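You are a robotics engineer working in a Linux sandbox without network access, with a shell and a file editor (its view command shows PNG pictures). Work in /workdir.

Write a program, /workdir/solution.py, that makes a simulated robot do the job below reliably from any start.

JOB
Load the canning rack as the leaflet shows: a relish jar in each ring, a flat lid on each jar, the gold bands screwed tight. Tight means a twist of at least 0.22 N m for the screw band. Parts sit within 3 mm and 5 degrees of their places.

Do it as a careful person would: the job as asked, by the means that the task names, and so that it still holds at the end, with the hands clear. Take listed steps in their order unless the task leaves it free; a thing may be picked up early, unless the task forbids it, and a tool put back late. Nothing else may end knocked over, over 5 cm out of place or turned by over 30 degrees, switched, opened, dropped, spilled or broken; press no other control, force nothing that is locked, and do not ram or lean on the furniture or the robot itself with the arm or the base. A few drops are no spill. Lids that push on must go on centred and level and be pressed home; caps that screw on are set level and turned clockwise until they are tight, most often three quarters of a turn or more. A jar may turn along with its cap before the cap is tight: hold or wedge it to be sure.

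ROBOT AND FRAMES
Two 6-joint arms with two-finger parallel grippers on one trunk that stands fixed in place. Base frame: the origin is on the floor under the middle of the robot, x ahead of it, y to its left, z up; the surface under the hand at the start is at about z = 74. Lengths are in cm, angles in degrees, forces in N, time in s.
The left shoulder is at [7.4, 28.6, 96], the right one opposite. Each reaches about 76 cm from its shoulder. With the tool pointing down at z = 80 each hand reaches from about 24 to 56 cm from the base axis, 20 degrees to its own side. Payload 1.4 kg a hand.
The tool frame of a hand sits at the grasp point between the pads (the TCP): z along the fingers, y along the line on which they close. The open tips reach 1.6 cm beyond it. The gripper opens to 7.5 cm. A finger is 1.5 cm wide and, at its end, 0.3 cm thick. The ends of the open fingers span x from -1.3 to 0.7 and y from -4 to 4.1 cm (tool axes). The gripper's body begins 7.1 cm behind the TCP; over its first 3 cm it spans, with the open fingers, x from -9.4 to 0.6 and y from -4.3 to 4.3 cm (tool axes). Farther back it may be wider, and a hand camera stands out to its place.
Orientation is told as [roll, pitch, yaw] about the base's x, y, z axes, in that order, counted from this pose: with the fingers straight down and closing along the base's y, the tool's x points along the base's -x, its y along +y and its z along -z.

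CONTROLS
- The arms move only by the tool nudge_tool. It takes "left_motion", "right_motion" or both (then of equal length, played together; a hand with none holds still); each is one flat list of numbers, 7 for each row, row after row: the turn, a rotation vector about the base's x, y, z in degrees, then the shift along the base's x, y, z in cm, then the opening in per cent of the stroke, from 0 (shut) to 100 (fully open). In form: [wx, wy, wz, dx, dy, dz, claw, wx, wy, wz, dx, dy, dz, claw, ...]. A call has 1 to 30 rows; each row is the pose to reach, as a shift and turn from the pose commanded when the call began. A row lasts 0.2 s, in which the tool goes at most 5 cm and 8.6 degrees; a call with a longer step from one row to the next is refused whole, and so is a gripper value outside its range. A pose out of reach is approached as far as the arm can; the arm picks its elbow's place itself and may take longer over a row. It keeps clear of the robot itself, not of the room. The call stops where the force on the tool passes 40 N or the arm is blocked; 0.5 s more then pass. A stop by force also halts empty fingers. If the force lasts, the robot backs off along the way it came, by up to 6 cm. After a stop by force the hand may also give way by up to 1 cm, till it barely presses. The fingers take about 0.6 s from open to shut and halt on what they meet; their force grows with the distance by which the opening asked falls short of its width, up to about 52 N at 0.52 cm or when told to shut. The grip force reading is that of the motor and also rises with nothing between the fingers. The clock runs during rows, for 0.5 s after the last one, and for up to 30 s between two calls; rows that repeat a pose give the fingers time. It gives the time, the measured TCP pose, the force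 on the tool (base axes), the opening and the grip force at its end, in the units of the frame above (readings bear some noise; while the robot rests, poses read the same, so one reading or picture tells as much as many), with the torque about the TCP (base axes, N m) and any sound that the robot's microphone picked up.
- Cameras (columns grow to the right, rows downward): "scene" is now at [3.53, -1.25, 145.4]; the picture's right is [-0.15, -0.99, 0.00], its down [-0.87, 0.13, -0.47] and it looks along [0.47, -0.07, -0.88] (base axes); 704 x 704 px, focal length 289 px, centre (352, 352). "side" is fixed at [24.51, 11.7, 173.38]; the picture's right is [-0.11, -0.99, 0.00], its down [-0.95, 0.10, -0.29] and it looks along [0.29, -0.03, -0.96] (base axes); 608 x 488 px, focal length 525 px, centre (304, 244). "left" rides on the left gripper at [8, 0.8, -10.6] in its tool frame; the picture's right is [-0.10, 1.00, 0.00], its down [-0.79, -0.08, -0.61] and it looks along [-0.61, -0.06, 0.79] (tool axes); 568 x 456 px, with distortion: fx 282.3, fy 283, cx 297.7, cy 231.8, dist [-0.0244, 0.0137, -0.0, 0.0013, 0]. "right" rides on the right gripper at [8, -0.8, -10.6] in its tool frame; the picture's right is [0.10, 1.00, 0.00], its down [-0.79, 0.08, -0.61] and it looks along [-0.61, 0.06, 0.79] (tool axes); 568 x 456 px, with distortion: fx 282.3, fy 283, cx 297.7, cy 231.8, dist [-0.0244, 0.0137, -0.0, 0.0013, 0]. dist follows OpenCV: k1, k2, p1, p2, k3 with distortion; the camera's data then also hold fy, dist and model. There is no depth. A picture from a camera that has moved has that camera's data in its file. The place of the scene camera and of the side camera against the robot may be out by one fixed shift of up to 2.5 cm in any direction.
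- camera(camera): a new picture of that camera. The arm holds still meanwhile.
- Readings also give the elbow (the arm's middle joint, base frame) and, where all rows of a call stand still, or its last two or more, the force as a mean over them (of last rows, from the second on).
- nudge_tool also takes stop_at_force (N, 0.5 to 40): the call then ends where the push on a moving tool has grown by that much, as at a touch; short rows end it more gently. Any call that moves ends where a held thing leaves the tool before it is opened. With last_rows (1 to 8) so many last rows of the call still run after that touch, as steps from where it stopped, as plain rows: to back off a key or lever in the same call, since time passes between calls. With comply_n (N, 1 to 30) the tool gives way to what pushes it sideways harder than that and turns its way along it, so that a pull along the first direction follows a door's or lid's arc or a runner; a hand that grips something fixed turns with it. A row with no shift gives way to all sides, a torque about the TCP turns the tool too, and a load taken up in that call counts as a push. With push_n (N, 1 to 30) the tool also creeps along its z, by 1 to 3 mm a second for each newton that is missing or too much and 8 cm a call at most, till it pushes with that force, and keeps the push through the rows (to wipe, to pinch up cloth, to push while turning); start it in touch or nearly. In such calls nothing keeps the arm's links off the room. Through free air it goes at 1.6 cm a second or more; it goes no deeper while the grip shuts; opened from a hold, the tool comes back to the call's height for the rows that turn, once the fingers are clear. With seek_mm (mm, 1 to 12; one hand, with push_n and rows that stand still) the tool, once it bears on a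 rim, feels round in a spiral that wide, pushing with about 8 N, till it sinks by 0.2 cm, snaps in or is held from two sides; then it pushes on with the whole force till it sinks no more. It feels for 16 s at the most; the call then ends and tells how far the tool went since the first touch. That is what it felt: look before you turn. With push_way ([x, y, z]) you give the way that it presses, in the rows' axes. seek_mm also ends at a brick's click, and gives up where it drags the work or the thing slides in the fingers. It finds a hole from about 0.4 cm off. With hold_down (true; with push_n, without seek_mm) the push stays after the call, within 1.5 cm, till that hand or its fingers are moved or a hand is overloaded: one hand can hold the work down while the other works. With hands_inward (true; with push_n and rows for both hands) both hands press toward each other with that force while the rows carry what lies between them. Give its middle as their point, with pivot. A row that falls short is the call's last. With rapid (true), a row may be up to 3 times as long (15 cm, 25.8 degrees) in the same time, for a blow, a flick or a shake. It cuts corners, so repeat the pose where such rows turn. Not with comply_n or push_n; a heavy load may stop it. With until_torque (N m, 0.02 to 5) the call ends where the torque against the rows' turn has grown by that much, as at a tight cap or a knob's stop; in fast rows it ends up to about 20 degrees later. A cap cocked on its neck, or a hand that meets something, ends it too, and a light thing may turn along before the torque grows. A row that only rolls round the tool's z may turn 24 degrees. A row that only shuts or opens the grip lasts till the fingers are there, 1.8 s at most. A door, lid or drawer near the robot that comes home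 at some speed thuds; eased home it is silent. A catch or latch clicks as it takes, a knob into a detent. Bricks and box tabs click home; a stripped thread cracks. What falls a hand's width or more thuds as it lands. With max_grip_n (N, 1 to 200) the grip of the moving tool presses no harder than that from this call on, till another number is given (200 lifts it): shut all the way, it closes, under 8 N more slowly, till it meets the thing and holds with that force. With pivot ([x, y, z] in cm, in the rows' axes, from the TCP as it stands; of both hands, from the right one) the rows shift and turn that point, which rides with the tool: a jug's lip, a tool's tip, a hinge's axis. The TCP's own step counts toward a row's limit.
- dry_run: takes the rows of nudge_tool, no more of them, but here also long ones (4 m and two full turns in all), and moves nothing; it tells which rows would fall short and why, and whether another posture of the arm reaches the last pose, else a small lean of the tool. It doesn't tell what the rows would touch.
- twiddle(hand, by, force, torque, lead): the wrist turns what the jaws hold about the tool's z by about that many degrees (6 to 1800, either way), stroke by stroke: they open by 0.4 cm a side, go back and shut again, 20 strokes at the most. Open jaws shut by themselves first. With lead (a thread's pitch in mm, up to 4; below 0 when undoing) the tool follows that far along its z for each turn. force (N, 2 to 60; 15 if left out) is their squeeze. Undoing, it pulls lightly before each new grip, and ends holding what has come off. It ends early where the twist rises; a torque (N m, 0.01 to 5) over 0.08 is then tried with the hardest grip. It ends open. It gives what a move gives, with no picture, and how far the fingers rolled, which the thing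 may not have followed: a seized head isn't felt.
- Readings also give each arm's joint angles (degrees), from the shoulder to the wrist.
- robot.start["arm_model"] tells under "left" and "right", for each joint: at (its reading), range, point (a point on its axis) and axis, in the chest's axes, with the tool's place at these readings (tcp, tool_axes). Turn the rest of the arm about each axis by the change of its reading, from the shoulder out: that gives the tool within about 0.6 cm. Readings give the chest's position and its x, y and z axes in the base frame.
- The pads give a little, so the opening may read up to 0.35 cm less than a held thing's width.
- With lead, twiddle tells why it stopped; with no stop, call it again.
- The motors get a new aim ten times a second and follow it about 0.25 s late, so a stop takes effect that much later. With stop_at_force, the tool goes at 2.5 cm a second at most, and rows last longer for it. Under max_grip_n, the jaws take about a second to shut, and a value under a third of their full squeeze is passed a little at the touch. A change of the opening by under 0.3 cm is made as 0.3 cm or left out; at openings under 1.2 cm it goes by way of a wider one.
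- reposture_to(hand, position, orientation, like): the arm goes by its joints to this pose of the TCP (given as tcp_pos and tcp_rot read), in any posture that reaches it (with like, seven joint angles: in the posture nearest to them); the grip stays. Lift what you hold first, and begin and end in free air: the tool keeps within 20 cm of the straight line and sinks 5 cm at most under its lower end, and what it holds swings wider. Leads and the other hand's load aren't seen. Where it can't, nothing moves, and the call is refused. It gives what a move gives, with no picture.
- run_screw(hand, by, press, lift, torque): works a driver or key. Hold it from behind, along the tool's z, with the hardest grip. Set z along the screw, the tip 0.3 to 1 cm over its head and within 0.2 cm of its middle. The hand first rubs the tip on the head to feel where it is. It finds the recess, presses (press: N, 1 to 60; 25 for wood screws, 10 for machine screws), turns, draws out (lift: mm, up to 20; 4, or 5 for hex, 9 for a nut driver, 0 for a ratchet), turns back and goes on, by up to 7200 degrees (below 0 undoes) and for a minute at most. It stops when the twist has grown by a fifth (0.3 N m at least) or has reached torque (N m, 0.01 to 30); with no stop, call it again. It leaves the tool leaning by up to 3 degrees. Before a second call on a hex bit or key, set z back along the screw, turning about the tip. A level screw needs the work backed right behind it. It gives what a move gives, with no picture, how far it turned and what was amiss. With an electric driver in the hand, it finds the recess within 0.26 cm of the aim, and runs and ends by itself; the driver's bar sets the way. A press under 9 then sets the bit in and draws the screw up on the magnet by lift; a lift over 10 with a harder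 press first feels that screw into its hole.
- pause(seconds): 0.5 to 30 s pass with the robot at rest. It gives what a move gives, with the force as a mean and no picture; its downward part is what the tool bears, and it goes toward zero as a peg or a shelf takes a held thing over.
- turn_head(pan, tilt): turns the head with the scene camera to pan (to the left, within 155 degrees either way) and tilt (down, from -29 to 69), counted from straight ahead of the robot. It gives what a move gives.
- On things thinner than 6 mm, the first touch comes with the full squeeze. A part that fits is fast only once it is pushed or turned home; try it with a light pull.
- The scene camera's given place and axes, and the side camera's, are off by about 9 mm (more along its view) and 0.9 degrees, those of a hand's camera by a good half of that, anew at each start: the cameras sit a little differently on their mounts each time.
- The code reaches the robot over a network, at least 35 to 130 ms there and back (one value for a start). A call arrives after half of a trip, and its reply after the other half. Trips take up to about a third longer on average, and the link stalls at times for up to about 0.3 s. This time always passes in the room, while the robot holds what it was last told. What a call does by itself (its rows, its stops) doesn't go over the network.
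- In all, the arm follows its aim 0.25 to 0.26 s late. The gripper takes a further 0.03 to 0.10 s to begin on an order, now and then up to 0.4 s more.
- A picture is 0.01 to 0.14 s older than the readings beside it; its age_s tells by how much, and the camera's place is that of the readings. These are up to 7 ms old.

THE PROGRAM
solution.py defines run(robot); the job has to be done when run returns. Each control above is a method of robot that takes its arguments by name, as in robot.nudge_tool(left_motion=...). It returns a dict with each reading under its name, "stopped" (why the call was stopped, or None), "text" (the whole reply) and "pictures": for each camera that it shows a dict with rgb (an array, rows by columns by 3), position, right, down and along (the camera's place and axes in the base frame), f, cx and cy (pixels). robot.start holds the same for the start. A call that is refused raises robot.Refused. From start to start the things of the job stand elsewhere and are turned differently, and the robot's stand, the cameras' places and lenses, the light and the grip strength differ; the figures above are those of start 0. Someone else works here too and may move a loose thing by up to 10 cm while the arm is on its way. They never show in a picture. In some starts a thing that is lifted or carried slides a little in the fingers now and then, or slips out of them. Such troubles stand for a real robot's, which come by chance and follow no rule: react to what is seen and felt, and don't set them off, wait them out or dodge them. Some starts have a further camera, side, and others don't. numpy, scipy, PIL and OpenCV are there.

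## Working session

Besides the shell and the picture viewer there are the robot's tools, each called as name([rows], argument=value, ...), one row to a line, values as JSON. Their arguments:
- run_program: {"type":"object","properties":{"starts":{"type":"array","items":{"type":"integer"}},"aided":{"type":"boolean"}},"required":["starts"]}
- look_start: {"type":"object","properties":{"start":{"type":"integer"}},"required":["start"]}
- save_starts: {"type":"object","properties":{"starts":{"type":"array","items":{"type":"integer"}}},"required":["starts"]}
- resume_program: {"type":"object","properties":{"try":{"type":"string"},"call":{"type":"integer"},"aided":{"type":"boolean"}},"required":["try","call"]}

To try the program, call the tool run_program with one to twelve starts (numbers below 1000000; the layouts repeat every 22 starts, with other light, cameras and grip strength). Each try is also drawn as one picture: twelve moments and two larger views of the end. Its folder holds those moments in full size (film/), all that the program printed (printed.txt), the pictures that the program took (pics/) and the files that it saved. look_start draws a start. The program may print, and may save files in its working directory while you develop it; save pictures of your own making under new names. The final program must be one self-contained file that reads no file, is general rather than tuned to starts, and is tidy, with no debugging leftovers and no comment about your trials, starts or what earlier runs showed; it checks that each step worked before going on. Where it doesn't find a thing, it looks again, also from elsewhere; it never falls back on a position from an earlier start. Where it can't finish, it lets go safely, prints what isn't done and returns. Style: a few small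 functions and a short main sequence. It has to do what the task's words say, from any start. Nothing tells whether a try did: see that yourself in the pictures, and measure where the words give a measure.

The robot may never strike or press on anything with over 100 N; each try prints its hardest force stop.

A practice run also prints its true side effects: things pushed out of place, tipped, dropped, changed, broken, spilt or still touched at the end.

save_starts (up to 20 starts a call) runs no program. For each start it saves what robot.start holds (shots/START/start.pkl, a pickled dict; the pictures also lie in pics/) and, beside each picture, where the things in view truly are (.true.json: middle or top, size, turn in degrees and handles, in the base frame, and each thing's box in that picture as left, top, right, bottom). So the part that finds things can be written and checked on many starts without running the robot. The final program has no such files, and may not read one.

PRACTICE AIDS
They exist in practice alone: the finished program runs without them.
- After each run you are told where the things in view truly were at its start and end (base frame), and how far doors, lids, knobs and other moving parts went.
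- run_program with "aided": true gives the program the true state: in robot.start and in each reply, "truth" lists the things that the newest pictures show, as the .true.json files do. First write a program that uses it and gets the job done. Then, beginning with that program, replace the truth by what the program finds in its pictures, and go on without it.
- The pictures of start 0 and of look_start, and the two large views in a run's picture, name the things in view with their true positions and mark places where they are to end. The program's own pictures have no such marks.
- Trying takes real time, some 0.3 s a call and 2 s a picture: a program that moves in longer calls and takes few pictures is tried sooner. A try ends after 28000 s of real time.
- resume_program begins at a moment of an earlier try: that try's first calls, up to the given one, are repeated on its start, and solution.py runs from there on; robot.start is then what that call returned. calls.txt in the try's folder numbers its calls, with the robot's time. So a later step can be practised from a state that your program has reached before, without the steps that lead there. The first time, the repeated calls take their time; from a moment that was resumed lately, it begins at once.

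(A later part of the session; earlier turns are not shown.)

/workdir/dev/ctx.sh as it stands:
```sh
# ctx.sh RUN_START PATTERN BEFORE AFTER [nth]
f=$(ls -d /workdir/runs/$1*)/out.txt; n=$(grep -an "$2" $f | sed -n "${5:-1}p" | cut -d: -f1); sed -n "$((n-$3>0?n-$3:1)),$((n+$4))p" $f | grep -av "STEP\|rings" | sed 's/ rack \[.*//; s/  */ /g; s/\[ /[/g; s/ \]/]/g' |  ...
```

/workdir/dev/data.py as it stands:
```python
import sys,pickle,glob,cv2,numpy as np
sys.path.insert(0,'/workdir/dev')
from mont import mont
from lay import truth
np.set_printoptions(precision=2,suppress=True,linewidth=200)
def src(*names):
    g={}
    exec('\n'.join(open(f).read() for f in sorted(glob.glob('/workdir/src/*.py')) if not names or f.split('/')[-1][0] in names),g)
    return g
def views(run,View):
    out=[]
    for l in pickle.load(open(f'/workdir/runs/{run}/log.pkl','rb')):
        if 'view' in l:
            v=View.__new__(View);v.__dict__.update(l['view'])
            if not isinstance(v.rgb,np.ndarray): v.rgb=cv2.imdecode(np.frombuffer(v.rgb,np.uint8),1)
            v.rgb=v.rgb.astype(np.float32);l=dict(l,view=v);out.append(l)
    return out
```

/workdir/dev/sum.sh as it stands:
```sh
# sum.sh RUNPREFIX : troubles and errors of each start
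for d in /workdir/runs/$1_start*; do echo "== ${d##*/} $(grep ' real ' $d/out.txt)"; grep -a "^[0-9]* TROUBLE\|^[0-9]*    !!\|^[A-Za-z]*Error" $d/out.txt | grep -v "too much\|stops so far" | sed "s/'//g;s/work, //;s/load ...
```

run_program(starts=[44,45,46,48,49,51,52,57], aided=true)

```text
start 44: the program ran to its end; ended at 1503 s after 869 calls; force stops 0; side effects: none; picture: runs/037_start44/film.png
truly, at the start (base frame, cm): canning rack middle [57.5, 0.4, 76.6], turned -138.0 degrees; relish jar middle [54.5, 22.4, 77.9], turned 130.0 degrees; flat lid middle [29.4, -5.8, 76.4], turned -131.0 degrees; relish jar middle [65.8, 25.9, 77.9], turned 83.0 degrees; flat lid middle [23.8, -12.3, 76.4], turned -131.0 degrees; relish jar middle [38.2, 7.5, 77.9], turned -98.0 degrees; flat lid middle [35.7, -11.3, 76.4], turned -131.0 degrees; relish jar middle [76.9, 13.0, 77.9], turned -154.0 degrees; flat lid middle [30.1, -17.8, 76.4], turned -131.0 degrees; screw band middle [48.0, -18.1, 74.7], turned 134.0 degrees; screw band middle [33.1, -27.4, 74.7], turned -138.0 degrees; screw band middle [55.4, -31.4, 74.7], turned -160.0 degrees; screw band middle [41.8, -33.6, 74.7], turned 142.0 degrees; peg board middle [29.7, -11.8, 75.1], turned -131.0 degrees; white pizza box lid flap middle [21.6, -31.4, 74.1], turned to 0.0 degrees (shut 90.0, open 0.0); white pizza box lid middle [14.1, -38.9, 74.1], turned to 0.0 degrees (shut 90.0, open 0.0)
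truly, at the end (base frame, cm): canning rack middle [57.5, -4.8, 76.6], turned -124.0 degrees; relish jar middle [56.3, 1.7, 78.7], turned 94.0 degrees; flat lid middle [29.4, -5.8, 76.4], turned -131.0 degrees; relish jar middle [50.9, -6.3, 78.7], turned 42.0 degrees; flat lid middle [23.8, -12.3, 76.4], turned -131.0 degrees; relish jar middle [64.1, -3.5, 78.7], turned -107.0 degrees; flat lid middle [35.7, -11.3, 76.4], turned -131.0 degrees; relish jar middle [56.6, 18.3, 77.9], turned -143.0 degrees; flat lid middle [30.1, -17.8, 76.4], turned -131.0 degrees; screw band middle [48.0, -18.1, 74.7], turned 134.0 degrees; screw band middle [33.1, -27.4, 74.7], turned -138.0 degrees; screw band middle [55.4, -31.4, 74.7], turned -160.0 degrees; screw band middle [41.8, -33.6, 74.7], turned 142.0 degrees; white pizza box lid flap middle [21.6, -31.4, 74.1], turned to 0.0 degrees (shut 90.0, open 0.0); white pizza box lid middle [14.1, -38.9, 74.1], turned to 0.0 degrees (shut 90.0, open 0.0); white pizza box right lid wing middle [21.4, -45.8, 74.1], turned to 0.0 degrees (shut 90.0, open 0.0)
truly, parts that move: white pizza box lid flap turns from 90 (shut) to 0 (open) degrees: 0 at the start, 0 to 0 on the way, 0 at the end; white pizza box lid turns from 90 (shut) to 0 (open) degrees: 0 at the start, 0 to 0 on the way, 0 at the end; white pizza box right lid wing turns from 90 (shut) to 0 (open) degrees: 0 at the start, 0 to 0 on the way, 0 at the end

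start 45: the program ran to its end; ended at 938 s after 448 calls; force stops 0; side effects: none; picture: runs/037_start45/film.png
truly, at the start (base frame, cm): canning rack middle [39.0, 12.0, 76.6], turned -88.0 degrees; relish jar middle [42.4, 43.0, 77.9], turned 113.0 degrees; flat lid middle [25.9, -9.6, 76.4], turned -101.0 degrees; relish jar middle [54.8, 44.2, 77.9], turned -173.0 degrees; flat lid middle [24.3, -18.0, 76.4], turned -101.0 degrees; relish jar middle [32.6, 30.0, 77.9], turned 137.0 degrees; flat lid middle [34.1, -11.1, 76.4], turned -101.0 degrees; relish jar middle [53.8, 31.5, 77.9], turned 34.0 degrees; flat lid middle [32.5, -19.6, 76.4], turned -101.0 degrees; screw band middle [43.0, -9.0, 74.7], turned -90.0 degrees; screw band middle [46.6, -17.2, 74.7], turned -85.0 degrees; screw band middle [54.9, -6.7, 74.7], turned 86.0 degrees; screw band middle [63.6, -14.1, 74.7], turned 141.0 degrees; white pizza box left lid wing middle [27.4, -42.2, 74.1], turned to 0.0 degrees (shut 90.0, open 0.0); white pizza box lid middle [37.5, -42.5, 74.1], turned to 0.0 degrees (shut 90.0, open 0.0); white pizza box left back ear middle [26.5, -53.6, 74.1], turned to 0.0 degrees (shut 90.0, open 0.0)
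truly, at the end (base frame, cm): canning rack middle [39.0, 12.0, 76.6], turned -88.0 degrees; relish jar middle [34.3, 7.0, 78.7], turned -166.0 degrees; flat lid middle [34.4, 7.0, 82.6], turned 130.0 degrees; relish jar middle [43.6, 16.9, 78.7], turned -117.0 degrees; flat lid middle [43.9, 7.3, 82.6], turned -170.0 degrees; relish jar middle [43.9, 7.4, 78.7], turned -66.0 degrees; flat lid middle [43.6, 16.9, 82.6], turned 162.0 degrees; relish jar middle [33.8, 16.5, 78.7], turned 153.0 degrees; flat lid middle [33.8, 16.5, 82.6], turned 172.0 degrees; screw band middle [43.9, 7.4, 82.2], turned 71.0 degrees; screw band middle [43.6, 16.9, 82.2], turned 85.0 degrees; screw band middle [34.3, 7.0, 82.2], turned -128.0 degrees; screw band middle [33.8, 16.5, 82.2], turned -71.0 degrees; white pizza box left lid wing middle [27.4, -42.2, 74.1], turned to 0.0 degrees (shut 90.0, open 0.0); white pizza box lid flap middle [37.5, -31.9, 74.1], turned to 0.0 degrees (shut 90.0, open 0.0); peg board middle [29.2, -14.6, 75.1], turned -101.0 degrees
truly, parts that move: white pizza box left lid wing turns from 90 (shut) to 0 (open) degrees: 0 at the start, 0 to 0 on the way, 0 at the end; white pizza box lid turns from 90 (shut) to 0 (open) degrees: 0 at the start, 0 to 0 on the way, 0 at the end; white pizza box left back ear turns from 90 (shut) to 0 (open) degrees: 0 at the start, 0 to 0 on the way, 0 at the end; white pizza box lid flap turns from 90 (shut) to 0 (open) degrees: 0 at the start, 0 to 0 on the way, 0 at the end; white pizza box right lid wing turns from 90 (shut) to 0 (open) degrees: 0 at the start, 0 to 0 on the way, 0 at the end

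start 46: the program ran to its end; ended at 1026 s after 493 calls; force stops 0; side effects: none; picture: runs/037_start46/film.png
truly, at the start (base frame, cm): canning rack middle [48.6, 2.9, 76.6], turned -89.0 degrees; relish jar middle [29.3, 2.9, 77.9], turned -147.0 degrees; flat lid middle [29.7, -14.9, 76.4], turned -93.0 degrees; relish jar middle [43.6, 22.4, 77.9], turned -66.0 degrees; flat lid middle [29.3, -23.5, 76.4], turned -93.0 degrees; relish jar middle [45.0, 36.5, 77.9], turned -60.0 degrees; flat lid middle [38.1, -15.4, 76.4], turned -93.0 degrees; relish jar middle [55.1, 20.5, 77.9], turned -117.0 degrees; flat lid middle [37.7, -23.9, 76.4], turned -93.0 degrees; screw band middle [48.0, -14.0, 74.7], turned -90.0 degrees; screw band middle [63.1, -30.2, 74.7], turned 47.0 degrees; screw band middle [59.0, -17.6, 74.7], turned 108.0 degrees; screw band middle [48.1, -23.6, 74.7], turned -50.0 degrees; peg board middle [33.7, -19.4, 75.1], turned -93.0 degrees; white pizza box lid flap middle [42.5, -36.9, 74.1], turned to 0.0 degrees (shut 90.0, open 0.0); white pizza box left lid wing middle [32.4, -47.2, 74.1], turned to 0.0 degrees (shut 90.0, open 0.0)
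truly, at the end (base frame, cm): canning rack middle [48.6, 2.9, 76.6], turned -89.0 degrees; relish jar middle [53.5, -2.0, 78.7], turned 40.0 degrees; flat lid middle [53.2, 7.5, 82.6], turned 126.0 degrees; relish jar middle [53.3, 7.5, 78.7], turned 69.0 degrees; flat lid middle [43.7, 7.3, 82.6], turned 91.0 degrees; relish jar middle [43.7, 7.4, 78.7], turned -2.0 degrees; flat lid middle [53.5, -1.9, 82.6], turned 165.0 degrees; relish jar middle [43.7, -2.0, 78.7], turned 24.0 degrees; flat lid middle [43.6, -2.1, 82.6], turned 167.0 degrees; screw band middle [43.7, 7.4, 82.2], turned 24.0 degrees; screw band middle [53.5, -2.0, 82.2], turned -110.0 degrees; screw band middle [43.7, -2.0, 82.2], turned -89.0 degrees; screw band middle [53.3, 7.5, 82.2], turned 57.0 degrees; peg board middle [33.7, -19.4, 75.1], turned -93.0 degrees; white pizza box left lid wing middle [32.4, -47.2, 74.1], turned to 0.0 degrees (shut 90.0, open 0.0); canning leaflet middle [74.8, 8.7, 87.3], turned -90.0 degrees
truly, parts that move: white pizza box lid flap turns from 90 (shut) to 0 (open) degrees: 0 at the start, 0 to 0 on the way, 0 at the end; white pizza box left lid wing turns from 90 (shut) to 0 (open) degrees: 0 at the start, 0 to 0 on the way, 0 at the end; white pizza box right lid wing turns from 90 (shut) to 0 (open) degrees: 0 at the start, 0 to 0 on the way, 0 at the end; white pizza box lid turns from 90 (shut) to 0 (open) degrees: 0 at the start, 0 to 0 on the way, 0 at the end

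start 48: the program ran to its end; ended at 1110 s after 562 calls; force stops 0; side effects: none; picture: runs/037_start48/film.png
truly, at the start (base frame, cm): canning rack middle [37.7, 10.4, 76.6], turned -90.0 degrees; relish jar middle [32.1, 40.4, 77.9], turned -46.0 degrees; flat lid middle [22.9, -9.5, 76.4], turned -90.0 degrees; relish jar middle [35.7, 31.0, 77.9], turned -83.0 degrees; flat lid middle [22.9, -18.1, 76.4], turned -90.0 degrees; relish jar middle [50.3, 32.8, 77.9], turned -65.0 degrees; flat lid middle [31.3, -9.5, 76.4], turned -90.0 degrees; relish jar middle [56.2, 19.6, 77.9], turned 17.0 degrees; flat lid middle [31.3, -18.1, 76.4], turned -90.0 degrees; screw band middle [41.7, -7.8, 74.7], turned -89.0 degrees; screw band middle [55.2, 3.5, 74.7], turned -53.0 degrees; screw band middle [52.4, -6.4, 74.7], turned -158.0 degrees; screw band middle [65.8, -22.9, 74.7], turned -11.0 degrees; peg board middle [27.1, -13.8, 75.1], turned -90.0 degrees; white pizza box lid flap middle [37.5, -31.9, 74.1], turned to 0.0 degrees (shut 90.0, open 0.0); white pizza box left lid wing middle [27.4, -42.2, 74.1], turned to 0.0 degrees (shut 90.0, open 0.0)
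truly, at the end (base frame, cm): canning rack middle [37.7, 10.4, 76.6], turned -90.0 degrees; relish jar middle [42.7, 5.5, 78.7], turned 82.0 degrees; flat lid middle [33.2, 15.2, 82.6], turned -89.0 degrees; relish jar middle [33.2, 15.2, 78.7], turned 104.0 degrees; flat lid middle [33.0, 5.5, 82.6], turned 176.0 degrees; relish jar middle [33.1, 5.5, 78.7], turned 19.0 degrees; flat lid middle [42.7, 5.5, 82.6], turned 175.0 degrees; relish jar middle [42.4, 15.3, 78.7], turned 118.0 degrees; flat lid middle [42.5, 15.3, 82.6], turned 140.0 degrees; screw band middle [42.7, 5.5, 82.2], turned 58.0 degrees; screw band middle [33.1, 5.5, 82.2], turned 78.0 degrees; screw band middle [42.4, 15.3, 82.2], turned -66.0 degrees; screw band middle [33.2, 15.2, 82.2], turned -146.0 degrees; canning leaflet middle [72.0, 10.2, 87.3], turned -92.0 degrees; peg board middle [27.1, -13.8, 75.1], turned -90.0 degrees; white pizza box lid flap middle [37.5, -31.9, 74.1], turned to 0.0 degrees (shut 90.0, open 0.0)
truly, parts that move: white pizza box lid flap turns from 90 (shut) to 0 (open) degrees: 0 at the start, 0 to 0 on the way, 0 at the end; white pizza box left lid wing turns from 90 (shut) to 0 (open) degrees: 0 at the start, 0 to 0 on the way, 0 at the end; white pizza box lid turns from 90 (shut) to 0 (open) degrees: 0 at the start, 0 to 0 on the way, 0 at the end; white pizza box right lid wing turns from 90 (shut) to 0 (open) degrees: 0 at the start, 0 to 0 on the way, 0 at the end

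start 49: the program ran to its end; ended at 1165 s after 555 calls; force stops 0; side effects: none; picture: runs/037_start49/film.png
truly, at the start (base frame, cm): canning rack middle [55.1, -1.9, 76.6], turned -142.0 degrees; relish jar middle [44.0, 12.4, 77.9], turned -40.0 degrees; flat lid middle [26.8, -7.0, 76.4], turned -137.0 degrees; relish jar middle [66.1, 16.7, 77.9], turned -57.0 degrees; flat lid middle [20.5, -12.9, 76.4], turned -137.0 degrees; relish jar middle [67.7, 29.3, 77.9], turned 27.0 degrees; flat lid middle [32.5, -13.2, 76.4], turned -137.0 degrees; relish jar middle [76.0, 12.0, 77.9], turned 73.0 degrees; flat lid middle [26.2, -19.0, 76.4], turned -137.0 degrees; screw band middle [38.5, -42.3, 74.7], turned 130.0 degrees; screw band middle [34.3, 2.9, 74.7], turned 80.0 degrees; screw band middle [59.1, -36.2, 74.7], turned 106.0 degrees; screw band middle [47.9, -25.3, 74.7], turned 113.0 degrees; peg board middle [26.5, -13.0, 75.1], turned -137.0 degrees; white pizza box lid flap middle [21.6, -31.4, 74.1], turned to 0.0 degrees (shut 90.0, open 0.0); white pizza box right lid wing middle [21.4, -45.8, 74.1], turned to 0.0 degrees (shut 90.0, open 0.0)
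truly, at the end (base frame, cm): canning rack middle [52.5, -3.7, 76.6], turned -90.0 degrees; relish jar middle [57.1, 1.2, 78.7], turned -157.0 degrees; flat lid middle [57.2, -8.6, 82.6], turned 79.0 degrees; relish jar middle [47.7, 1.3, 78.7], turned 164.0 degrees; flat lid middle [47.9, -8.4, 82.6], turned 82.0 degrees; relish jar middle [47.9, -8.4, 78.7], turned 133.0 degrees; flat lid middle [57.1, 1.2, 82.6], turned 136.0 degrees; relish jar middle [57.2, -8.6, 78.7], turned -40.0 degrees; flat lid middle [47.7, 1.2, 82.6], turned 162.0 degrees; screw band middle [47.7, 1.3, 82.2], turned -27.0 degrees; screw band middle [57.1, 1.2, 82.2], turned -98.0 degrees; screw band middle [47.9, -8.4, 82.2], turned -150.0 degrees; screw band middle [57.2, -8.6, 82.2], turned -68.0 degrees; peg board middle [26.5, -13.0, 75.1], turned -137.0 degrees; canning leaflet middle [81.8, -19.1, 87.3], turned -133.0 degrees; white pizza box lid flap middle [21.6, -31.4, 74.1], turned to 0.0 degrees (shut 90.0, open 0.0)
truly, parts that move: white pizza box lid flap turns from 90 (shut) to 0 (open) degrees: 0 at the start, 0 to 0 on the way, 0 at the end; white pizza box right lid wing turns from 90 (shut) to 0 (open) degrees: 0 at the start, 0 to 0 on the way, 0 at the end; white pizza box lid turns from 90 (shut) to 0 (open) degrees: 0 at the start, 0 to 0 on the way, 0 at the end; white pizza box left lid wing turns from 90 (shut) to 0 (open) degrees: 0 at the start, 0 to 0 on the way, 0 at the end

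start 51: the program ran to its end; ended at 1667 s after 782 calls; force stops 0; side effects: none; picture: runs/037_start51/film.png
truly, at the start (base frame, cm): canning rack middle [38.5, 35.0, 76.6], turned -90.0 degrees; relish jar middle [29.0, 68.9, 77.9], turned 149.0 degrees; flat lid middle [25.0, 16.4, 76.4], turned -98.0 degrees; relish jar middle [50.0, 54.5, 77.9], turned 26.0 degrees; flat lid middle [23.9, 7.9, 76.4], turned -98.0 degrees; relish jar middle [47.7, 66.3, 77.9], turned -29.0 degrees; flat lid middle [33.4, 15.3, 76.4], turned -98.0 degrees; relish jar middle [22.0, 44.0, 77.9], turned 96.0 degrees; flat lid middle [32.2, 6.7, 76.4], turned -98.0 degrees; screw band middle [54.7, 32.9, 74.7], turned 20.0 degrees; screw band middle [45.1, 2.1, 74.7], turned -110.0 degrees; screw band middle [58.9, 1.8, 74.7], turned -75.0 degrees; screw band middle [43.2, 12.9, 74.7], turned 70.0 degrees; peg board middle [28.6, 11.6, 75.1], turned -98.0 degrees; white pizza box lid flap middle [37.5, -6.9, 74.1], turned to 0.0 degrees (shut 90.0, open 0.0); white pizza box left lid wing middle [27.4, -17.2, 74.1], turned to 0.0 degrees (shut 90.0, open 0.0)
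truly, at the end (base frame, cm): canning rack middle [38.8, 34.9, 76.6], turned -87.0 degrees; relish jar middle [33.9, 39.3, 78.7], turned -96.0 degrees; flat lid middle [33.9, 39.3, 82.6], turned -115.0 degrees; relish jar middle [43.2, 40.0, 78.7], turned 174.0 degrees; flat lid middle [34.1, 29.8, 82.6], turned 159.0 degrees; relish jar middle [34.1, 29.9, 78.7], turned -146.0 degrees; flat lid middle [43.3, 40.0, 82.6], turned -179.0 degrees; relish jar middle [43.8, 30.5, 78.7], turned -147.0 degrees; flat lid middle [43.8, 30.5, 82.6], turned 174.0 degrees; screw band middle [34.1, 29.9, 82.2], turned -3.0 degrees; screw band middle [43.8, 30.5, 82.2], turned 61.0 degrees; screw band middle [33.9, 39.3, 82.2], turned 121.0 degrees; screw band middle [43.2, 40.0, 82.2], turned -119.0 degrees; white pizza box left back ear middle [26.5, -28.6, 74.1], turned to 0.0 degrees (shut 90.0, open 0.0); white pizza box left side middle [26.4, -40.2, 74.1], turned to 0.0 degrees (shut 90.0, open 0.0); white pizza box back wall middle [37.5, -28.6, 74.1], turned to -0.0 degrees (shut 90.0, open 0.0)
truly, parts that move: white pizza box lid flap turns from 90 (shut) to 0 (open) degrees: 0 at the start, 0 to 0 on the way, 0 at the end; white pizza box left lid wing turns from 90 (shut) to 0 (open) degrees: 0 at the start, 0 to 0 on the way, 0 at the end; white pizza box left back ear turns from 90 (shut) to 0 (open) degrees: 0 at the start, 0 to 0 on the way, 0 at the end; white pizza box left side turns from 90 (shut) to 0 (open) degrees: 0 at the start, 0 to 0 on the way, 0 at the end; white pizza box back wall turns from 90 (shut) to 0 (open) degrees: -0 at the start, -0 to -0 on the way, -0 at the end; white pizza box lid turns from 90 (shut) to 0 (open) degrees: 0 at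 the start, 0 to 0 on the way, 0 at the end; white pizza box right lid wing turns from 90 (shut) to 0 (open) degrees: 0 at the start, 0 to 0 on the way, 0 at the end

start 52: the program ran to its end; ended at 1396 s after 713 calls; force stops 0; side effects: none; picture: runs/037_start52/film.png
truly, at the start (base frame, cm): canning rack middle [50.1, 5.1, 76.6], turned -136.0 degrees; relish jar middle [54.7, 26.6, 77.9], turned -68.0 degrees; flat lid middle [26.8, 0.4, 76.4], turned -129.0 degrees; relish jar middle [40.7, 18.5, 77.9], turned 144.0 degrees; flat lid middle [21.4, -6.2, 76.4], turned -129.0 degrees; relish jar middle [65.4, 21.8, 77.9], turned -50.0 degrees; flat lid middle [33.3, -4.9, 76.4], turned -129.0 degrees; relish jar middle [76.1, 24.9, 77.9], turned 40.0 degrees; flat lid middle [27.9, -11.6, 76.4], turned -129.0 degrees; screw band middle [38.4, -22.8, 74.7], turned -48.0 degrees; screw band middle [59.3, -9.5, 74.7], turned -12.0 degrees; screw band middle [34.1, -34.0, 74.7], turned -119.0 degrees; screw band middle [46.7, -16.2, 74.7], turned 20.0 degrees; peg board middle [27.3, -5.6, 75.1], turned -129.0 degrees; white pizza box lid flap middle [21.6, -24.4, 74.1], turned to 0.0 degrees (shut 90.0, open 0.0); white pizza box lid middle [14.1, -31.9, 74.1], turned to 0.0 degrees (shut 90.0, open 0.0)
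truly, at the end (base frame, cm): canning rack middle [48.2, 4.8, 76.6], turned -112.0 degrees; relish jar middle [54.4, 7.4, 78.7], turned 52.0 degrees; flat lid middle [45.6, 11.3, 82.6], turned -148.0 degrees; relish jar middle [50.6, -1.4, 78.7], turned -30.0 degrees; flat lid middle [41.8, 2.4, 82.6], turned -97.0 degrees; relish jar middle [45.7, 11.3, 78.7], turned 171.0 degrees; flat lid middle [54.5, 7.4, 82.6], turned 77.0 degrees; relish jar middle [41.8, 2.3, 78.7], turned -163.0 degrees; flat lid middle [50.7, -1.4, 82.6], turned 91.0 degrees; screw band middle [54.4, 7.4, 82.2], turned 89.0 degrees; screw band middle [45.7, 11.3, 82.2], turned 180.0 degrees; screw band middle [41.8, 2.3, 82.2], turned 80.0 degrees; screw band middle [50.6, -1.4, 82.2], turned 180.0 degrees; white pizza box right lid wing middle [21.5, -38.8, 74.1], turned to 0.0 degrees (shut 90.0, open 0.0); peg board middle [27.3, -5.6, 75.1], turned -129.0 degrees; white pizza box lid flap middle [21.6, -24.4, 74.1], turned to 0.0 degrees (shut 90.0, open 0.0)
truly, parts that move: white pizza box lid flap turns from 90 (shut) to 0 (open) degrees: 0 at the start, 0 to 0 on the way, 0 at the end; white pizza box lid turns from 90 (shut) to 0 (open) degrees: 0 at the start, 0 to 0 on the way, 0 at the end; white pizza box right lid wing turns from 90 (shut) to 0 (open) degrees: 0 at the start, 0 to 0 on the way, 0 at the end; white pizza box left lid wing turns from 90 (shut) to 0 (open) degrees: 0 at the start, 0 to 0 on the way, 0 at the end

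start 57: the program ran to its end; ended at 1065 s after 532 calls; force stops 0; side effects: none; picture: runs/037_start57/film.png
truly, at the start (base frame, cm): canning rack middle [37.3, 7.5, 76.6], turned -3.0 degrees; relish jar middle [33.6, 42.1, 77.9], turned -47.0 degrees; flat lid middle [25.0, -11.2, 76.4], turned -97.0 degrees; relish jar middle [35.4, 26.9, 77.9], turned 15.0 degrees; flat lid middle [23.9, -19.7, 76.4], turned -97.0 degrees; relish jar middle [44.4, 25.9, 77.9], turned -9.0 degrees; flat lid middle [33.3, -12.2, 76.4], turned -97.0 degrees; relish jar middle [53.5, 30.3, 77.9], turned -89.0 degrees; flat lid middle [32.3, -20.7, 76.4], turned -97.0 degrees; screw band middle [46.7, -10.7, 74.7], turned -89.0 degrees; screw band middle [56.9, -3.8, 74.7], turned -152.0 degrees; screw band middle [62.7, -19.0, 74.7], turned 149.0 degrees; screw band middle [48.9, -21.2, 74.7], turned 138.0 degrees; peg board middle [28.6, -16.0, 75.1], turned -97.0 degrees; white pizza box lid flap middle [37.5, -31.9, 74.1], turned to 0.0 degrees (shut 90.0, open 0.0); canning leaflet middle [72.6, 11.7, 87.3], turned -90.0 degrees
truly, at the end (base frame, cm): canning rack middle [37.3, 7.5, 76.6], turned -3.0 degrees; relish jar middle [42.2, 11.9, 78.7], turned 47.0 degrees; flat lid middle [32.5, 12.6, 82.6], turned 178.0 degrees; relish jar middle [41.9, 2.5, 78.7], turned 175.0 degrees; flat lid middle [32.3, 3.1, 82.6], turned 102.0 degrees; relish jar middle [32.4, 3.1, 78.7], turned 43.0 degrees; flat lid middle [42.1, 11.9, 82.6], turned 124.0 degrees; relish jar middle [32.5, 12.6, 78.7], turned 38.0 degrees; flat lid middle [41.9, 2.6, 82.6], turned -179.0 degrees; screw band middle [41.9, 2.5, 82.2], turned 91.0 degrees; screw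 band middle [42.2, 11.9, 82.2], turned -51.0 degrees; screw band middle [32.4, 3.1, 82.2], turned -88.0 degrees; screw band middle [32.5, 12.6, 82.2], turned -57.0 degrees; peg board middle [28.6, -16.0, 75.1], turned -97.0 degrees; canning leaflet middle [72.6, 11.7, 87.3], turned -90.0 degrees; white pizza box lid flap middle [37.5, -31.9, 74.1], turned to 0.0 degrees (shut 90.0, open 0.0)
truly, parts that move: white pizza box lid flap turns from 90 (shut) to 0 (open) degrees: 0 at the start, 0 to 0 on the way, 0 at the end; white pizza box left lid wing turns from 90 (shut) to 0 (open) degrees: 0 at the start, 0 to 0 on the way, 0 at the end; white pizza box lid turns from 90 (shut) to 0 (open) degrees: 0 at the start, 0 to 0 on the way, 0 at the end; white pizza box right lid wing turns from 90 (shut) to 0 (open) degrees: 0 at the start, 0 to 0 on the way, 0 at the end
```

```bash
cd /workdir; sh dev/sum.sh 037 200; for s in 44 45 46 48 49 51 52 57; do echo $s; grep END runs/037_start$s/out.txt | cut -c1-170; done
```

```text
== 037_start44 869 real 1396
58    !! stopped in row 11 (left hand): the held thing left the tool; the commanded pose is now the measured one stopped in row 11 (left hand): the held thing left the tool; the commanded pose is now 
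58 TROUBLE the left arm stopped: stopped in row 11 (left hand): the held thing left the tool; the commanded pose is now the measured one @ [seat_jar, bring_over, travel, follow, send]
88 TROUBLE the jar is not where it should be @ [seat_jar, bring_over, find_load, refit]
376    !! stopped in row 6 (left hand): the held thing left the tool; the commanded pose is now the measured one stopped in row 6 (left hand): the held thing left the tool; the commanded pose is now t
376 TROUBLE the left arm stopped: stopped in row 6 (left hand): the held thing left the tool; the commanded pose is now the measured one @ [set_down, travel, follow, send]
== 037_start45 448 real 1031
372 TROUBLE the closed is not where it should be @ [tighten_next, tighten, <genexpr>, face_jar, refit]
387 TROUBLE the closed is not where it should be @ [tighten_next, tighten, <genexpr>, face_jar, refit]
402 TROUBLE the closed is not where it should be @ [tighten_next, tighten, <genexpr>, face_jar, refit]
417 TROUBLE the closed is not where it should be @ [tighten_next, tighten, <genexpr>, face_jar, refit]
432 TROUBLE the closed is not where it should be @ [tighten_next, tighten, <genexpr>, face_jar, refit]
447 TROUBLE the closed is not where it should be @ [tighten_next, tighten, <genexpr>, face_jar, refit]
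== 037_start46 493 real 1200
417 TROUBLE the closed is not where it should be @ [tighten_next, tighten, <genexpr>, face_jar, refit]
432 TROUBLE the closed is not where it should be @ [tighten_next, tighten, <genexpr>, face_jar, refit]
447 TROUBLE the closed is not where it should be @ [tighten_next, tighten, <genexpr>, face_jar, refit]
462 TROUBLE the closed is not where it should be @ [tighten_next, tighten, <genexpr>, face_jar, refit]
477 TROUBLE the closed is not where it should be @ [tighten_next, tighten, <genexpr>, face_jar, refit]
492 TROUBLE the closed is not where it should be @ [tighten_next, tighten, <genexpr>, face_jar, refit]
== 037_start48 562 real 1398
413 TROUBLE the left hand has no proper hold (width 6.47 cm) @ [tighten_next, tighten, twist_band, shut]
431 TROUBLE the closed is not where it should be @ [tighten_next, tighten, <genexpr>, face_jar, refit]
446 TROUBLE the closed is not where it should be @ [tighten_next, tighten, <genexpr>, face_jar, refit]
461 TROUBLE the closed is not where it should be @ [tighten_next, tighten, <genexpr>, face_jar, refit]
512 TROUBLE the closed is not where it should be @ [tighten_next, tighten, <genexpr>, face_jar, refit]
561 TROUBLE the closed is not where it should be @ [tighten_next, tighten, <genexpr>, face_jar, refit]
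== 037_start49 555 real 1257
229 TROUBLE no hand can get at a lid @ [next_move]
494 TROUBLE the closed is not where it should be @ [tighten_next, tighten, <genexpr>, face_jar, refit]
509 TROUBLE the closed is not where it should be @ [tighten_next, tighten, <genexpr>, face_jar, refit]
524 TROUBLE the closed is not where it should be @ [tighten_next, tighten, <genexpr>, face_jar, refit]
539 TROUBLE the closed is not where it should be @ [tighten_next, tighten, <genexpr>, face_jar, refit]
554 TROUBLE the closed is not where it should be @ [tighten_next, tighten, <genexpr>, face_jar, refit]
== 037_start51 782 real 2087
610 TROUBLE the left hand has no proper hold (width 6.47 cm) @ [tighten_next, tighten, twist_band, shut]
== 037_start52 713 real 1732
483 TROUBLE the right hand has no proper hold (width 6.43 cm) @ [tighten_next, tighten, twist_band, shut]
618 TROUBLE the closed is not where it should be @ [tighten_next, tighten, <genexpr>, face_jar, refit]
633 TROUBLE the closed is not where it should be @ [tighten_next, tighten, <genexpr>, face_jar, refit]
648 TROUBLE the closed is not where it should be @ [tighten_next, tighten, <genexpr>, face_jar, refit]
697 TROUBLE the closed is not where it should be @ [tighten_next, tighten, <genexpr>, face_jar, refit]
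712 TROUBLE the closed is not where it should be @ [tighten_next, tighten, <genexpr>, face_jar, refit]
== 037_start57 532 real 1363
410 TROUBLE the left hand has no proper hold (width 6.5 cm) @ [tighten_next, tighten, twist_band, shut]
439 TROUBLE the left hand has no proper hold (width 6.51 cm) @ [tighten_next, tighten, twist_band, shut]
489 TROUBLE the closed is not where it should be @ [tighten_next, tighten, <genexpr>, face_jar, refit]
503 TROUBLE the closed is not where it should be @ [tighten_next, tighten, <genexpr>, face_jar, refit]
517 TROUBLE the closed is not where it should be @ [tighten_next, tighten, <genexpr>, face_jar, refit]
531 TROUBLE the closed is not where it should be @ [tighten_next, tighten, <genexpr>, face_jar, refit]
44
869 END 0 1  jar [ 0.09 -0.14  0.  ] y94 t0 rack [57.5 -4.8] -124
869 END 1 1  jar [ 0.04 -0.21  0.  ] y42 t0 rack [57.5 -4.8] -124
869 END 2 0  rack [57.5 -4.8] -124
869 END 3 1  jar [-0.04  0.01  0.  ] y-107 t0 rack [57.5 -4.8] -124
45
448 END 0 3  jar [-0.26 -0.11  0.  ] y153 t0 lid [ 0.  0. -0.] y172 t0 band [0. 0. 0.] y-71 t0 rack [39. 12.] -88
448 END 1 3  jar [-0.09 -0.06  0.  ] y-166 t0 lid [ 0.1  0.  -0. ] y130 t0 band [0. 0. 0.] y-128 t0 rack [39. 12.] -88
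448 END 2 3  jar [-0.04  0.01  0.  ] y-66 t0 lid [ 0.  -0.1 -0. ] y-170 t0 band [0. 0. 0.] y71 t0 rack [39. 12.] -88
448 END 3 3  jar [-0.01 -0.04  0.  ] y-117 t0 lid [ 0.  0. -0.] y162 t0 band [0. 0. 0.] y85 t0 rack [39. 12.] -88
46
493 END 0 3  jar [-0.04 -0.2   0.  ] y-2 t0 lid [ 0.  -0.1 -0. ] y91 t0 band [0. 0. 0.] y24 t0 rack [48.6  2.9] -89
493 END 1 3  jar [-0.2  -0.04  0.  ] y24 t0 lid [-0.1 -0.1 -0. ] y167 t0 band [0. 0. 0.] y-89 t0 rack [48.6  2.9] -89
493 END 2 3  jar [ 0.04 -0.2   0.  ] y40 t0 lid [ 0.   0.1 -0. ] y165 t0 band [0. 0. 0.] y-110 t0 rack [48.6  2.9] -89
493 END 3 3  jar [ 0.   -0.26  0.  ] y69 t0 lid [-0.1  0.  -0. ] y126 t0 band [0. 0. 0.] y57 t0 rack [48.6  2.9] -89
48
562 END 0 3  jar [0.28 0.02 0.  ] y104 t0 lid [ 0.  0. -0.] y-89 t0 band [0. 0. 0.] y-146 t0 rack [37.7 10.4] -90
562 END 1 4  jar [ 0.18 -0.12  0.  ] y19 t0 lid [-0.1  0.  -0. ] y176 t0 band [0. 0. 0.] y78 t0 rack [37.7 10.4] -90
562 END 2 4  jar [ 0.22 -0.12  0.  ] y82 t0 lid [ 0.  0. -0.] y175 t0 band [0. 0. 0.] y58 t0 rack [37.7 10.4] -90
562 END 3 3  jar [-0.08  0.12  0.  ] y118 t0 lid [ 0.1  0.  -0. ] y140 t0 band [0. 0. 0.] y-66 t0 rack [37.7 10.4] -90
49
555 END 0 3  jar [-0.02  0.22  0.  ] y164 t0 lid [ 0.  -0.1 -0. ] y162 t0 band [0. 0. 0.] y-27 t0 rack [52.5 -3.7] -90
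555 END 1 3  jar [0.18 0.08 0.  ] y133 t0 lid [ 0.  0. -0.] y82 t0 band [0. 0. 0.] y-150 t0 rack [52.5 -3.7] -90
555 END 2 3  jar [-0.08 -0.12  0.  ] y-40 t0 lid [ 0.  0. -0.] y79 t0 band [0. 0. 0.] y-68 t0 rack [52.5 -3.7] -90
555 END 3 3  jar [-0.18  0.12  0.  ] y-157 t0 lid [ 0.  0. -0.] y136 t0 band [0. 0. 0.] y-98 t0 rack [52.5 -3.7] -90
51
782 END 0 4  jar [ 0.12 -0.12  0.  ] y-96 t0 lid [ 0.  0. -0.] y-115 t0 band [0. 0. 0.] y121 t0 rack [38.8 34.9] -87
782 END 1 4  jar [-0.18  0.02  0.  ] y-146 t0 lid [ 0.  -0.1 -0. ] y159 t0 band [0. 0. 0.] y-3 t0 rack [38.8 34.9] -87
782 END 2 4  jar [-0.02  0.12  0.  ] y-147 t0 lid [ 0.  0. -0.] y174 t0 band [0. 0. 0.] y61 t0 rack [38.8 34.9] -87
782 END 3 4  jar [-0.12  0.08  0.  ] y174 t0 lid [ 0.1  0.  -0. ] y-179 t0 band [0. 0. 0.] y-119 t0 rack [38.8 34.9] -87
52
713 END 0 4  jar [0.14 0.28 0.  ] y171 t0 lid [-0.1  0.  -0. ] y-148 t0 band [0. 0. 0.] y180 t0 rack [48.2  4.8] -112
713 END 1 4  jar [-0.18  0.14  0.  ] y-163 t0 lid [ 0.   0.1 -0. ] y-97 t0 band [0. 0. 0.] y80 t0 rack [48.2  4.8] -112
713 END 2 3  jar [-0.24  0.02  0.  ] y-30 t0 lid [ 0.1  0.  -0. ] y91 t0 band [0. 0. 0.] y180 t0 rack [48.2  4.8] -112
713 END 3 4  jar [-0.02 -0.04  0.  ] y52 t0 lid [ 0.1  0.  -0. ] y77 t0 band [0. 0. 0.] y89 t0 rack [48.2  4.8] -112
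57
532 END 0 3  jar [-0.12 -0.12  0.  ] y47 t0 lid [-0.1  0.  -0. ] y124 t0 band [0. 0. 0.] y-51 t0 rack [37.3  7.5] -3
532 END 1 3  jar [-0.28  0.08  0.  ] y38 t0 lid [ 0.  0. -0.] y178 t0 band [0. 0. 0.] y-57 t0 rack [37.3  7.5] -3
532 END 2 4  jar [0.12 0.12 0.  ] y43 t0 lid [-0.1  0.  -0. ] y102 t0 band [0. 0. 0.] y-88 t0 rack [37.3  7.5] -3
532 END 3 3  jar [0.08 0.02 0.  ] y175 t0 lid [ 0.   0.1 -0. ] y-179 t0 band [0. 0. 0.] y91 t0 rack [37.3  7.5] -3
```

```bash
cd /workdir; sh dev/ctx.sh 037_start45 TROUBLE 10 2 1 | cut -c1-220; echo; sh dev/ctx.sh 037_start48 TROUBLE 26 2 1 | cut -c1-220; grep -h "closed moved" runs/037_*/out.txt | cut -c1-110 | awk '{print}' | head -70; cat dev/ov.py
```

```text
355 swing 95 miss [-0.03 -0.09 -0.28] tw0.02 jar [-0.16 -0.11 0.] y-112 t0 lid [0. 0. -0.] y-92 t0 band [0. 0. 0.] y25 t0
359 shut w5.72 trim[0. 0. 0.]
361 swing 95 miss [-0.05 -0.05 -0.12] tw0.03 jar [-0.16 -0.11 0.] y153 t0 lid [-0.1 0. -0.] y173 t0 band [0. 0. 0.] y-70 t0
365 fit#73 band moved [0.05 -0.1 -0.02] s0.91 err [0.13 -0.87 -0.15] t0
365 SEATED jar [-0.26 -0.11 0.] y153 t0 lid [0. 0. -0.] y172 t0 band [0. 0. 0.] y-71 t0
365 TIGHTEN 1 r p58 h96 c8.4 l p55 h276 c0.0
367 sight#74 True err [0.08 -1.2 -0.05] -2.6
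372 fit#75 closed moved [-0.33 -0.97 -0.16] s0.17 err [-0.39 -1.9 -0.2] t0
372 TROUBLE the closed is not where it should be @ ['work', 'tighten_next', 'tighten', '<genexpr>', 'face_jar', 'refit']
379 sight#76 True err [-0.12 -1.21 -0.01] -2.6

361 fit#76 band moved [0.03 -0.04 0.01] s0.85 err [0.43 -0.11 -0.02] t0
361 fit#76 body moved [0.12 -0.07 0.02] s0.60 err [0.42 -0.01 -0.] t0
366 fit#77 band moved [0.02 -0.03 0.01] s0.86 err [0.42 -0.06 0.1] t0
366 fit#77 body moved [0.02 0.07 0.04] s0.60 err [0.44 0.06 0.01] t0
366 lined jar [-0.02 -0.22 0.] y-114 t0 lid [0.1 0. -0.] y45 t0 band [0. 0. 1.6] y46 t0
368 felt lag-0.72 r0.06 p2.8 jar [-0.02 -0.22 0.] y-112 t0 lid [0. -0.1 -0.] y46 t0 band [0. 0. 0.5] y47 t0
368 started lag-0.72 jar [-0.02 -0.22 0.] y-112 t0 lid [0. -0.1 -0.] y46 t0 band [0. 0. 0.5] y47 t0
370 swing 170 miss [-0.03 0. -0.12] tw0.11 jar [0.08 -0.12 0.] y-131 t0 lid [0. -0.1 -0.] y26 t0 band [0. 0. 0.3] y-124 t0
374 shut w5.66 trim[0. 0.01 0.05]
376 swing 170 miss [0.05 -0.07 -0.14] tw0.07 jar [0.08 -0.22 0.] y-143 t0 lid [0. 0. -0.] y15 t0 band [0. 0. 0.2] y66 t0
380 shut w5.74 trim[0. 0.01 0.05]
382 swing 170 miss [-0.03 -0.04 -0.11] tw0.05 jar [0.18 -0.12 0.] y-179 t0 lid [0. 0. -0.] y-22 t0 band [0. 0. 0.] y-104 t0
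387 shut w5.66 trim[0.08 0.12 0.04]
389 swing 170 miss [-0.02 0.1 0.02] tw0.04 jar [0.08 -0.02 0.] y19 t0 lid [0. 0. -0.] y176 t0 band [0. 0. 0.] y86 t0
393 fit#78 band moved [0.28 -0.11 -0.01] s0.88 err [0.62 -0.25 0.] t0
393 SEATED jar [0.08 -0.02 0.] y19 t0 lid [0. 0. -0.] y176 t0 band [0. 0. 0.] y86 t0
393 TIGHTEN 1 r p58 h96 c8.3 l p55 h276 c0.0
395 sight#79 True err [0.57 -0.12 -0.03] -0.9
400 fit#80 closed moved [-0.11 -0.69 -0.21] s0.26 err [0.3 -0.72 -0.24] t0
400 faced [-0.11 -0.69 -0.21]
404 fit#81 closed moved [-0.22 0.11 -0.05] s0.52 err [0.2 0.08 -0.07] t0
404 faced [-0.22 0.11 -0.05]
406 shut w5.74 trim[0. 0. 0.]
412 step 2 w0.0 tw0.02
413 TROUBLE the left hand has no proper hold (width 6.47 cm) @ ['work', 'tighten_next', 'tighten', 'twist_band', 'shut']
423 sight#82 True err [0.44 -0.07 -0.02] -0.8
372    fit#75 closed moved [-0.33 -0.97 -0.16] s0.17 err [-0.39 -1.9  -0.2 ] t0
387    fit#78 closed moved [-0.14 -0.67 -0.08] s0.17 err [-0.36 -1.46 -0.12] t0
402    fit#81 closed moved [-0.14 -0.8   0.22] s0.19 err [-0.38 -1.61  0.17] t0
417    fit#84 closed moved [-0.07 -0.48 -0.09] s0.23 err [-0.35 -1.26 -0.14] t0
432    fit#87 closed moved [-0.12 -0.64 -0.12] s0.17 err [-0.38 -1.42 -0.14] t0
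447    fit#90 closed moved [-0.15 -0.34 -0.06] s0.16 err [-0.42 -1.1  -0.11] t0
417    fit#79 closed moved [-0.45 -1.08 -0.2 ] s0.20 err [-0.73 -1.43 -0.26] t0
432    fit#82 closed moved [-0.34 -0.91 -0.13] s0.22 err [-0.74 -1.04 -0.21] t0
447    fit#85 closed moved [-0.38 -0.85 -0.12] s0.21 err [-0.79 -1.02 -0.17] t0
462    fit#88 closed moved [-0.34 -0.93 -0.14] s0.23 err [-0.74 -1.1  -0.21] t0
477    fit#91 closed moved [-0.33 -0.91 -0.09] s0.18 err [-0.75 -1.07 -0.18] t0
492    fit#94 closed moved [-0.32 -0.68 -0.08] s0.20 err [-0.75 -0.84 -0.15] t0
400    fit#80 closed moved [-0.11 -0.69 -0.21] s0.26 err [ 0.3  -0.72 -0.24] t0
404    fit#81 closed moved [-0.22  0.11 -0.05] s0.52 err [ 0.2   0.08 -0.07] t0
431    fit#84 closed moved [ 0.06 -0.79 -0.14] s0.22 err [ 0.24 -0.67 -0.19] t0
446    fit#87 closed moved [ 0.11 -0.84 -0.16] s0.24 err [ 0.28 -0.75 -0.2 ] t0
461    fit#90 closed moved [ 0.13 -0.79 -0.19] s0.24 err [ 0.29 -0.69 -0.22] t0
476    fit#93 closed moved [ 0.09 -0.41 -0.11] s0.30 err [ 0.27 -0.33 -0.16] t0
480    fit#94 closed moved [ 0.    0.03 -0.02] s0.47 err [ 0.18  0.11 -0.07] t0
512    fit#96 closed moved [-0.01 -0.98 -0.16] s0.24 err [ 0.3  -0.79 -0.17] t0
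527    fit#99 closed moved [-0.01 -0.75 -0.1 ] s0.26 err [ 0.33 -0.58 -0.13] t0
532    fit#100 closed moved [-0.09 -0.11 -0.17] s0.53 err [ 0.25  0.06 -0.19] t0
561    fit#102 closed moved [-0.3   0.78 -0.32] s0.21 err [ 0.3   0.5  -0.32] t0
494    fit#92 closed moved [-0.47  0.45 -0.03] s0.20 err [-1.71  0.47 -0.07] t0
509    fit#95 closed moved [-0.39  0.73 -0.09] s0.21 err [-1.65  0.76 -0.1 ] t0
524    fit#98 closed moved [-0.39  1.03  0.02] s0.18 err [-1.65  1.08 -0.01] t0
539    fit#101 closed moved [-0.44  0.94 -0.16] s0.20 err [-1.67  0.97 -0.19] t0
554    fit#104 closed moved [-0.44  0.56 -0.16] s0.23 err [-1.7   0.61 -0.15] t0
470    fit#86 closed moved [ 0.56 -0.39 -0.08] s0.32 err [ 2.14 -1.21 -0.19] t0
474    fit#87 closed moved [0.09 0.16 0.1 ] s0.52 err [ 1.67 -0.66 -0.  ] t0
536    fit#93 closed moved [-0.03 -0.1   0.02] s0.48 err [ 2.   -0.95 -0.09] t0
540    fit#94 closed moved [-0.38  0.16  0.09] s0.45 err [ 1.65 -0.69 -0.03] t0
599    fit#98 closed moved [ 0.1  -0.54 -0.12] s0.34 err [ 1.98 -1.32 -0.14] t0
603    fit#99 closed moved [-0.34  0.08  0.07] s0.55 err [ 1.54 -0.7   0.04] t0
628    fit#102 closed moved [ 0.08 -0.42 -0.11] s0.34 err [ 2.06 -1.17 -0.15] t0
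632    fit#103 closed moved [-0.34  0.02  0.07] s0.55 err [ 1.65 -0.72  0.03] t0
686    fit#107 closed moved [ 0.04 -0.47 -0.11] s0.44 err [ 1.92 -0.96 -0.12] t0
690    fit#108 closed moved [-0.3  -0.22 -0.06] s0.48 err [ 1.58 -0.7  -0.06] t0
469    fit#84 closed moved [-0.48  0.68 -0.06] s0.31 err [-0.66  0.62 -0.11] t0
473    fit#85 closed moved [-0.41  0.13 -0.06] s0.50 err [-0.6   0.07 -0.11] t0
500    fit#88 closed moved [-0.43  0.45 -0.07] s0.40 err [-0.51  0.4  -0.13] t0
504    fit#89 closed moved [-0.51  0.12 -0.03] s0.52 err [-0.59  0.07 -0.1 ] t0
581    fit#95 closed moved [ 0.    0.26 -0.08] s0.31 err [-0.44  0.63 -0.16] t0
585    fit#96 closed moved [ 0.12 -0.45  0.14] s0.44 err [-0.32 -0.08  0.06] t0
618    fit#98 closed moved [-0.45 -0.6  -0.07] s0.21 err [-0.44 -0.3  -0.08] t0
633    fit#101 closed moved [-0.44 -0.48 -0.09] s0.19 err [-0.42 -0.21 -0.07] t0
648    fit#104 closed moved [-0.35 -0.41  0.01] s0.19 err [-0.37 -0.1  -0.02] t0
662    fit#107 closed moved [ 0.08  0.63 -0.08] s0.33 err [-0.42  0.58 -0.15] t0
666    fit#108 closed moved [-0.02  0.04  0.07] s0.51 err [-0.52 -0.01 -0.01] t0
697    fit#110 closed moved [-0.49 -0.58 -0.05] s0.22 err [-0.46 -0.31 -0.06] t0
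712    fit#113 closed moved [-0.38 -0.5  -0.03] s0.22 err [-0.39 -0.19 -0.02] t0
393    fit#78 closed moved [-0.45 -0.14 -0.  ] s0.25 err [ 0.09 -1.17 -0.08] t0
397    fit#79 closed moved [-0.38  0.16 -0.06] s0.51 err [ 0.15 -0.87 -0.13] t0
428    fit#82 closed moved [-0.13 -0.4  -0.18] s0.28 err [ 0.27 -1.39 -0.24] t0
432    fit#83 closed moved [-0.35  0.21 -0.03] s0.48 err [ 0.05 -0.79 -0.08] t0
457    fit#86 closed moved [-0.18 -0.07 -0.14] s0.27 err [ 0.23 -1.19 -0.19] t0
461    fit#87 closed moved [-0.34  0.3  -0.06] s0.47 err [ 0.07 -0.82 -0.11] t0
489    fit#89 closed moved [-0.36  0.62  0.32] s0.14 err [ 0.52 -0.39  0.31] t0
503    fit#92 closed moved [-0.37  0.44 -0.14] s0.16 err [ 0.5  -0.61 -0.15] t0
517    fit#95 closed moved [-0.37  0.75  0.06] s0.15 err [ 0.49 -0.3   0.03] t0
531    fit#98 closed moved [-0.41  0.83  0.01] s0.16 err [ 0.53 -0.11  0.03] t0
from data import *
globals().update(src())
def draw(v,kind,b,half=80,k=2.4,txt='',dots=True):
    u=v.project(b+UP*(4 if kind=='jar' else .5)).astype(int);im=cv2.copyMakeBorder(v.rgb[...,::-1],half,half,half,half,0)[max(u[1],0):u[1]+2*half,max(u[0],0):u[0]+2*half]
    im=cv2.resize(np.clip(im*1.2,0,255).astype(np.uint8),None,fx=k,fy=k,interpolation=cv2.INTER_CUBIC)
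    for st in OUTLINES[kind]*dots:
        for p in (astride(v,st,b[None],0)[0][0]-u+half+.5)*k: cv2.circle(im,tuple(p.astype(int)),1,(255,255,0),-1)
    cv2.putText(im,txt,(3,14),0,.5,(0,255,255),1)
    return im
if __name__=='__main__':
    ims=[];full=False
    for a in sys.argv[1:]:
        if a=='full': full=True
        elif '_' in a: L=views(a,View)
        else:
            l=L[int(a)];v=l['view']
            if full or not l['fits']:
                im=np.clip(v.rgb[...,::-1]*1.1,0,255).astype(np.uint8);im=cv2.resize(im,None,fx=.8*568/im.shape[1],fy=.8*568/im.shape[1],interpolation=cv2.INTER_AREA);cv2.putText(im,f"{a} {l['tag']}",(3,14),0,.5,(0,255,255),1);ims.append(im)
            else:
                for f in l['fits']: ims.append(draw(v,f[0],f[4],txt=f"{a} {l['tag']} {f[5]:.2f}"))
    mont(ims,'/workdir/view/a.png',4)
```

```bash
cd /workdir/dev; python3 ov.py full 037_start45 75 037_start48 80 81 102 037_start51 86 93 037_start57 89 037_start49 92
```

```text
(no output)
```

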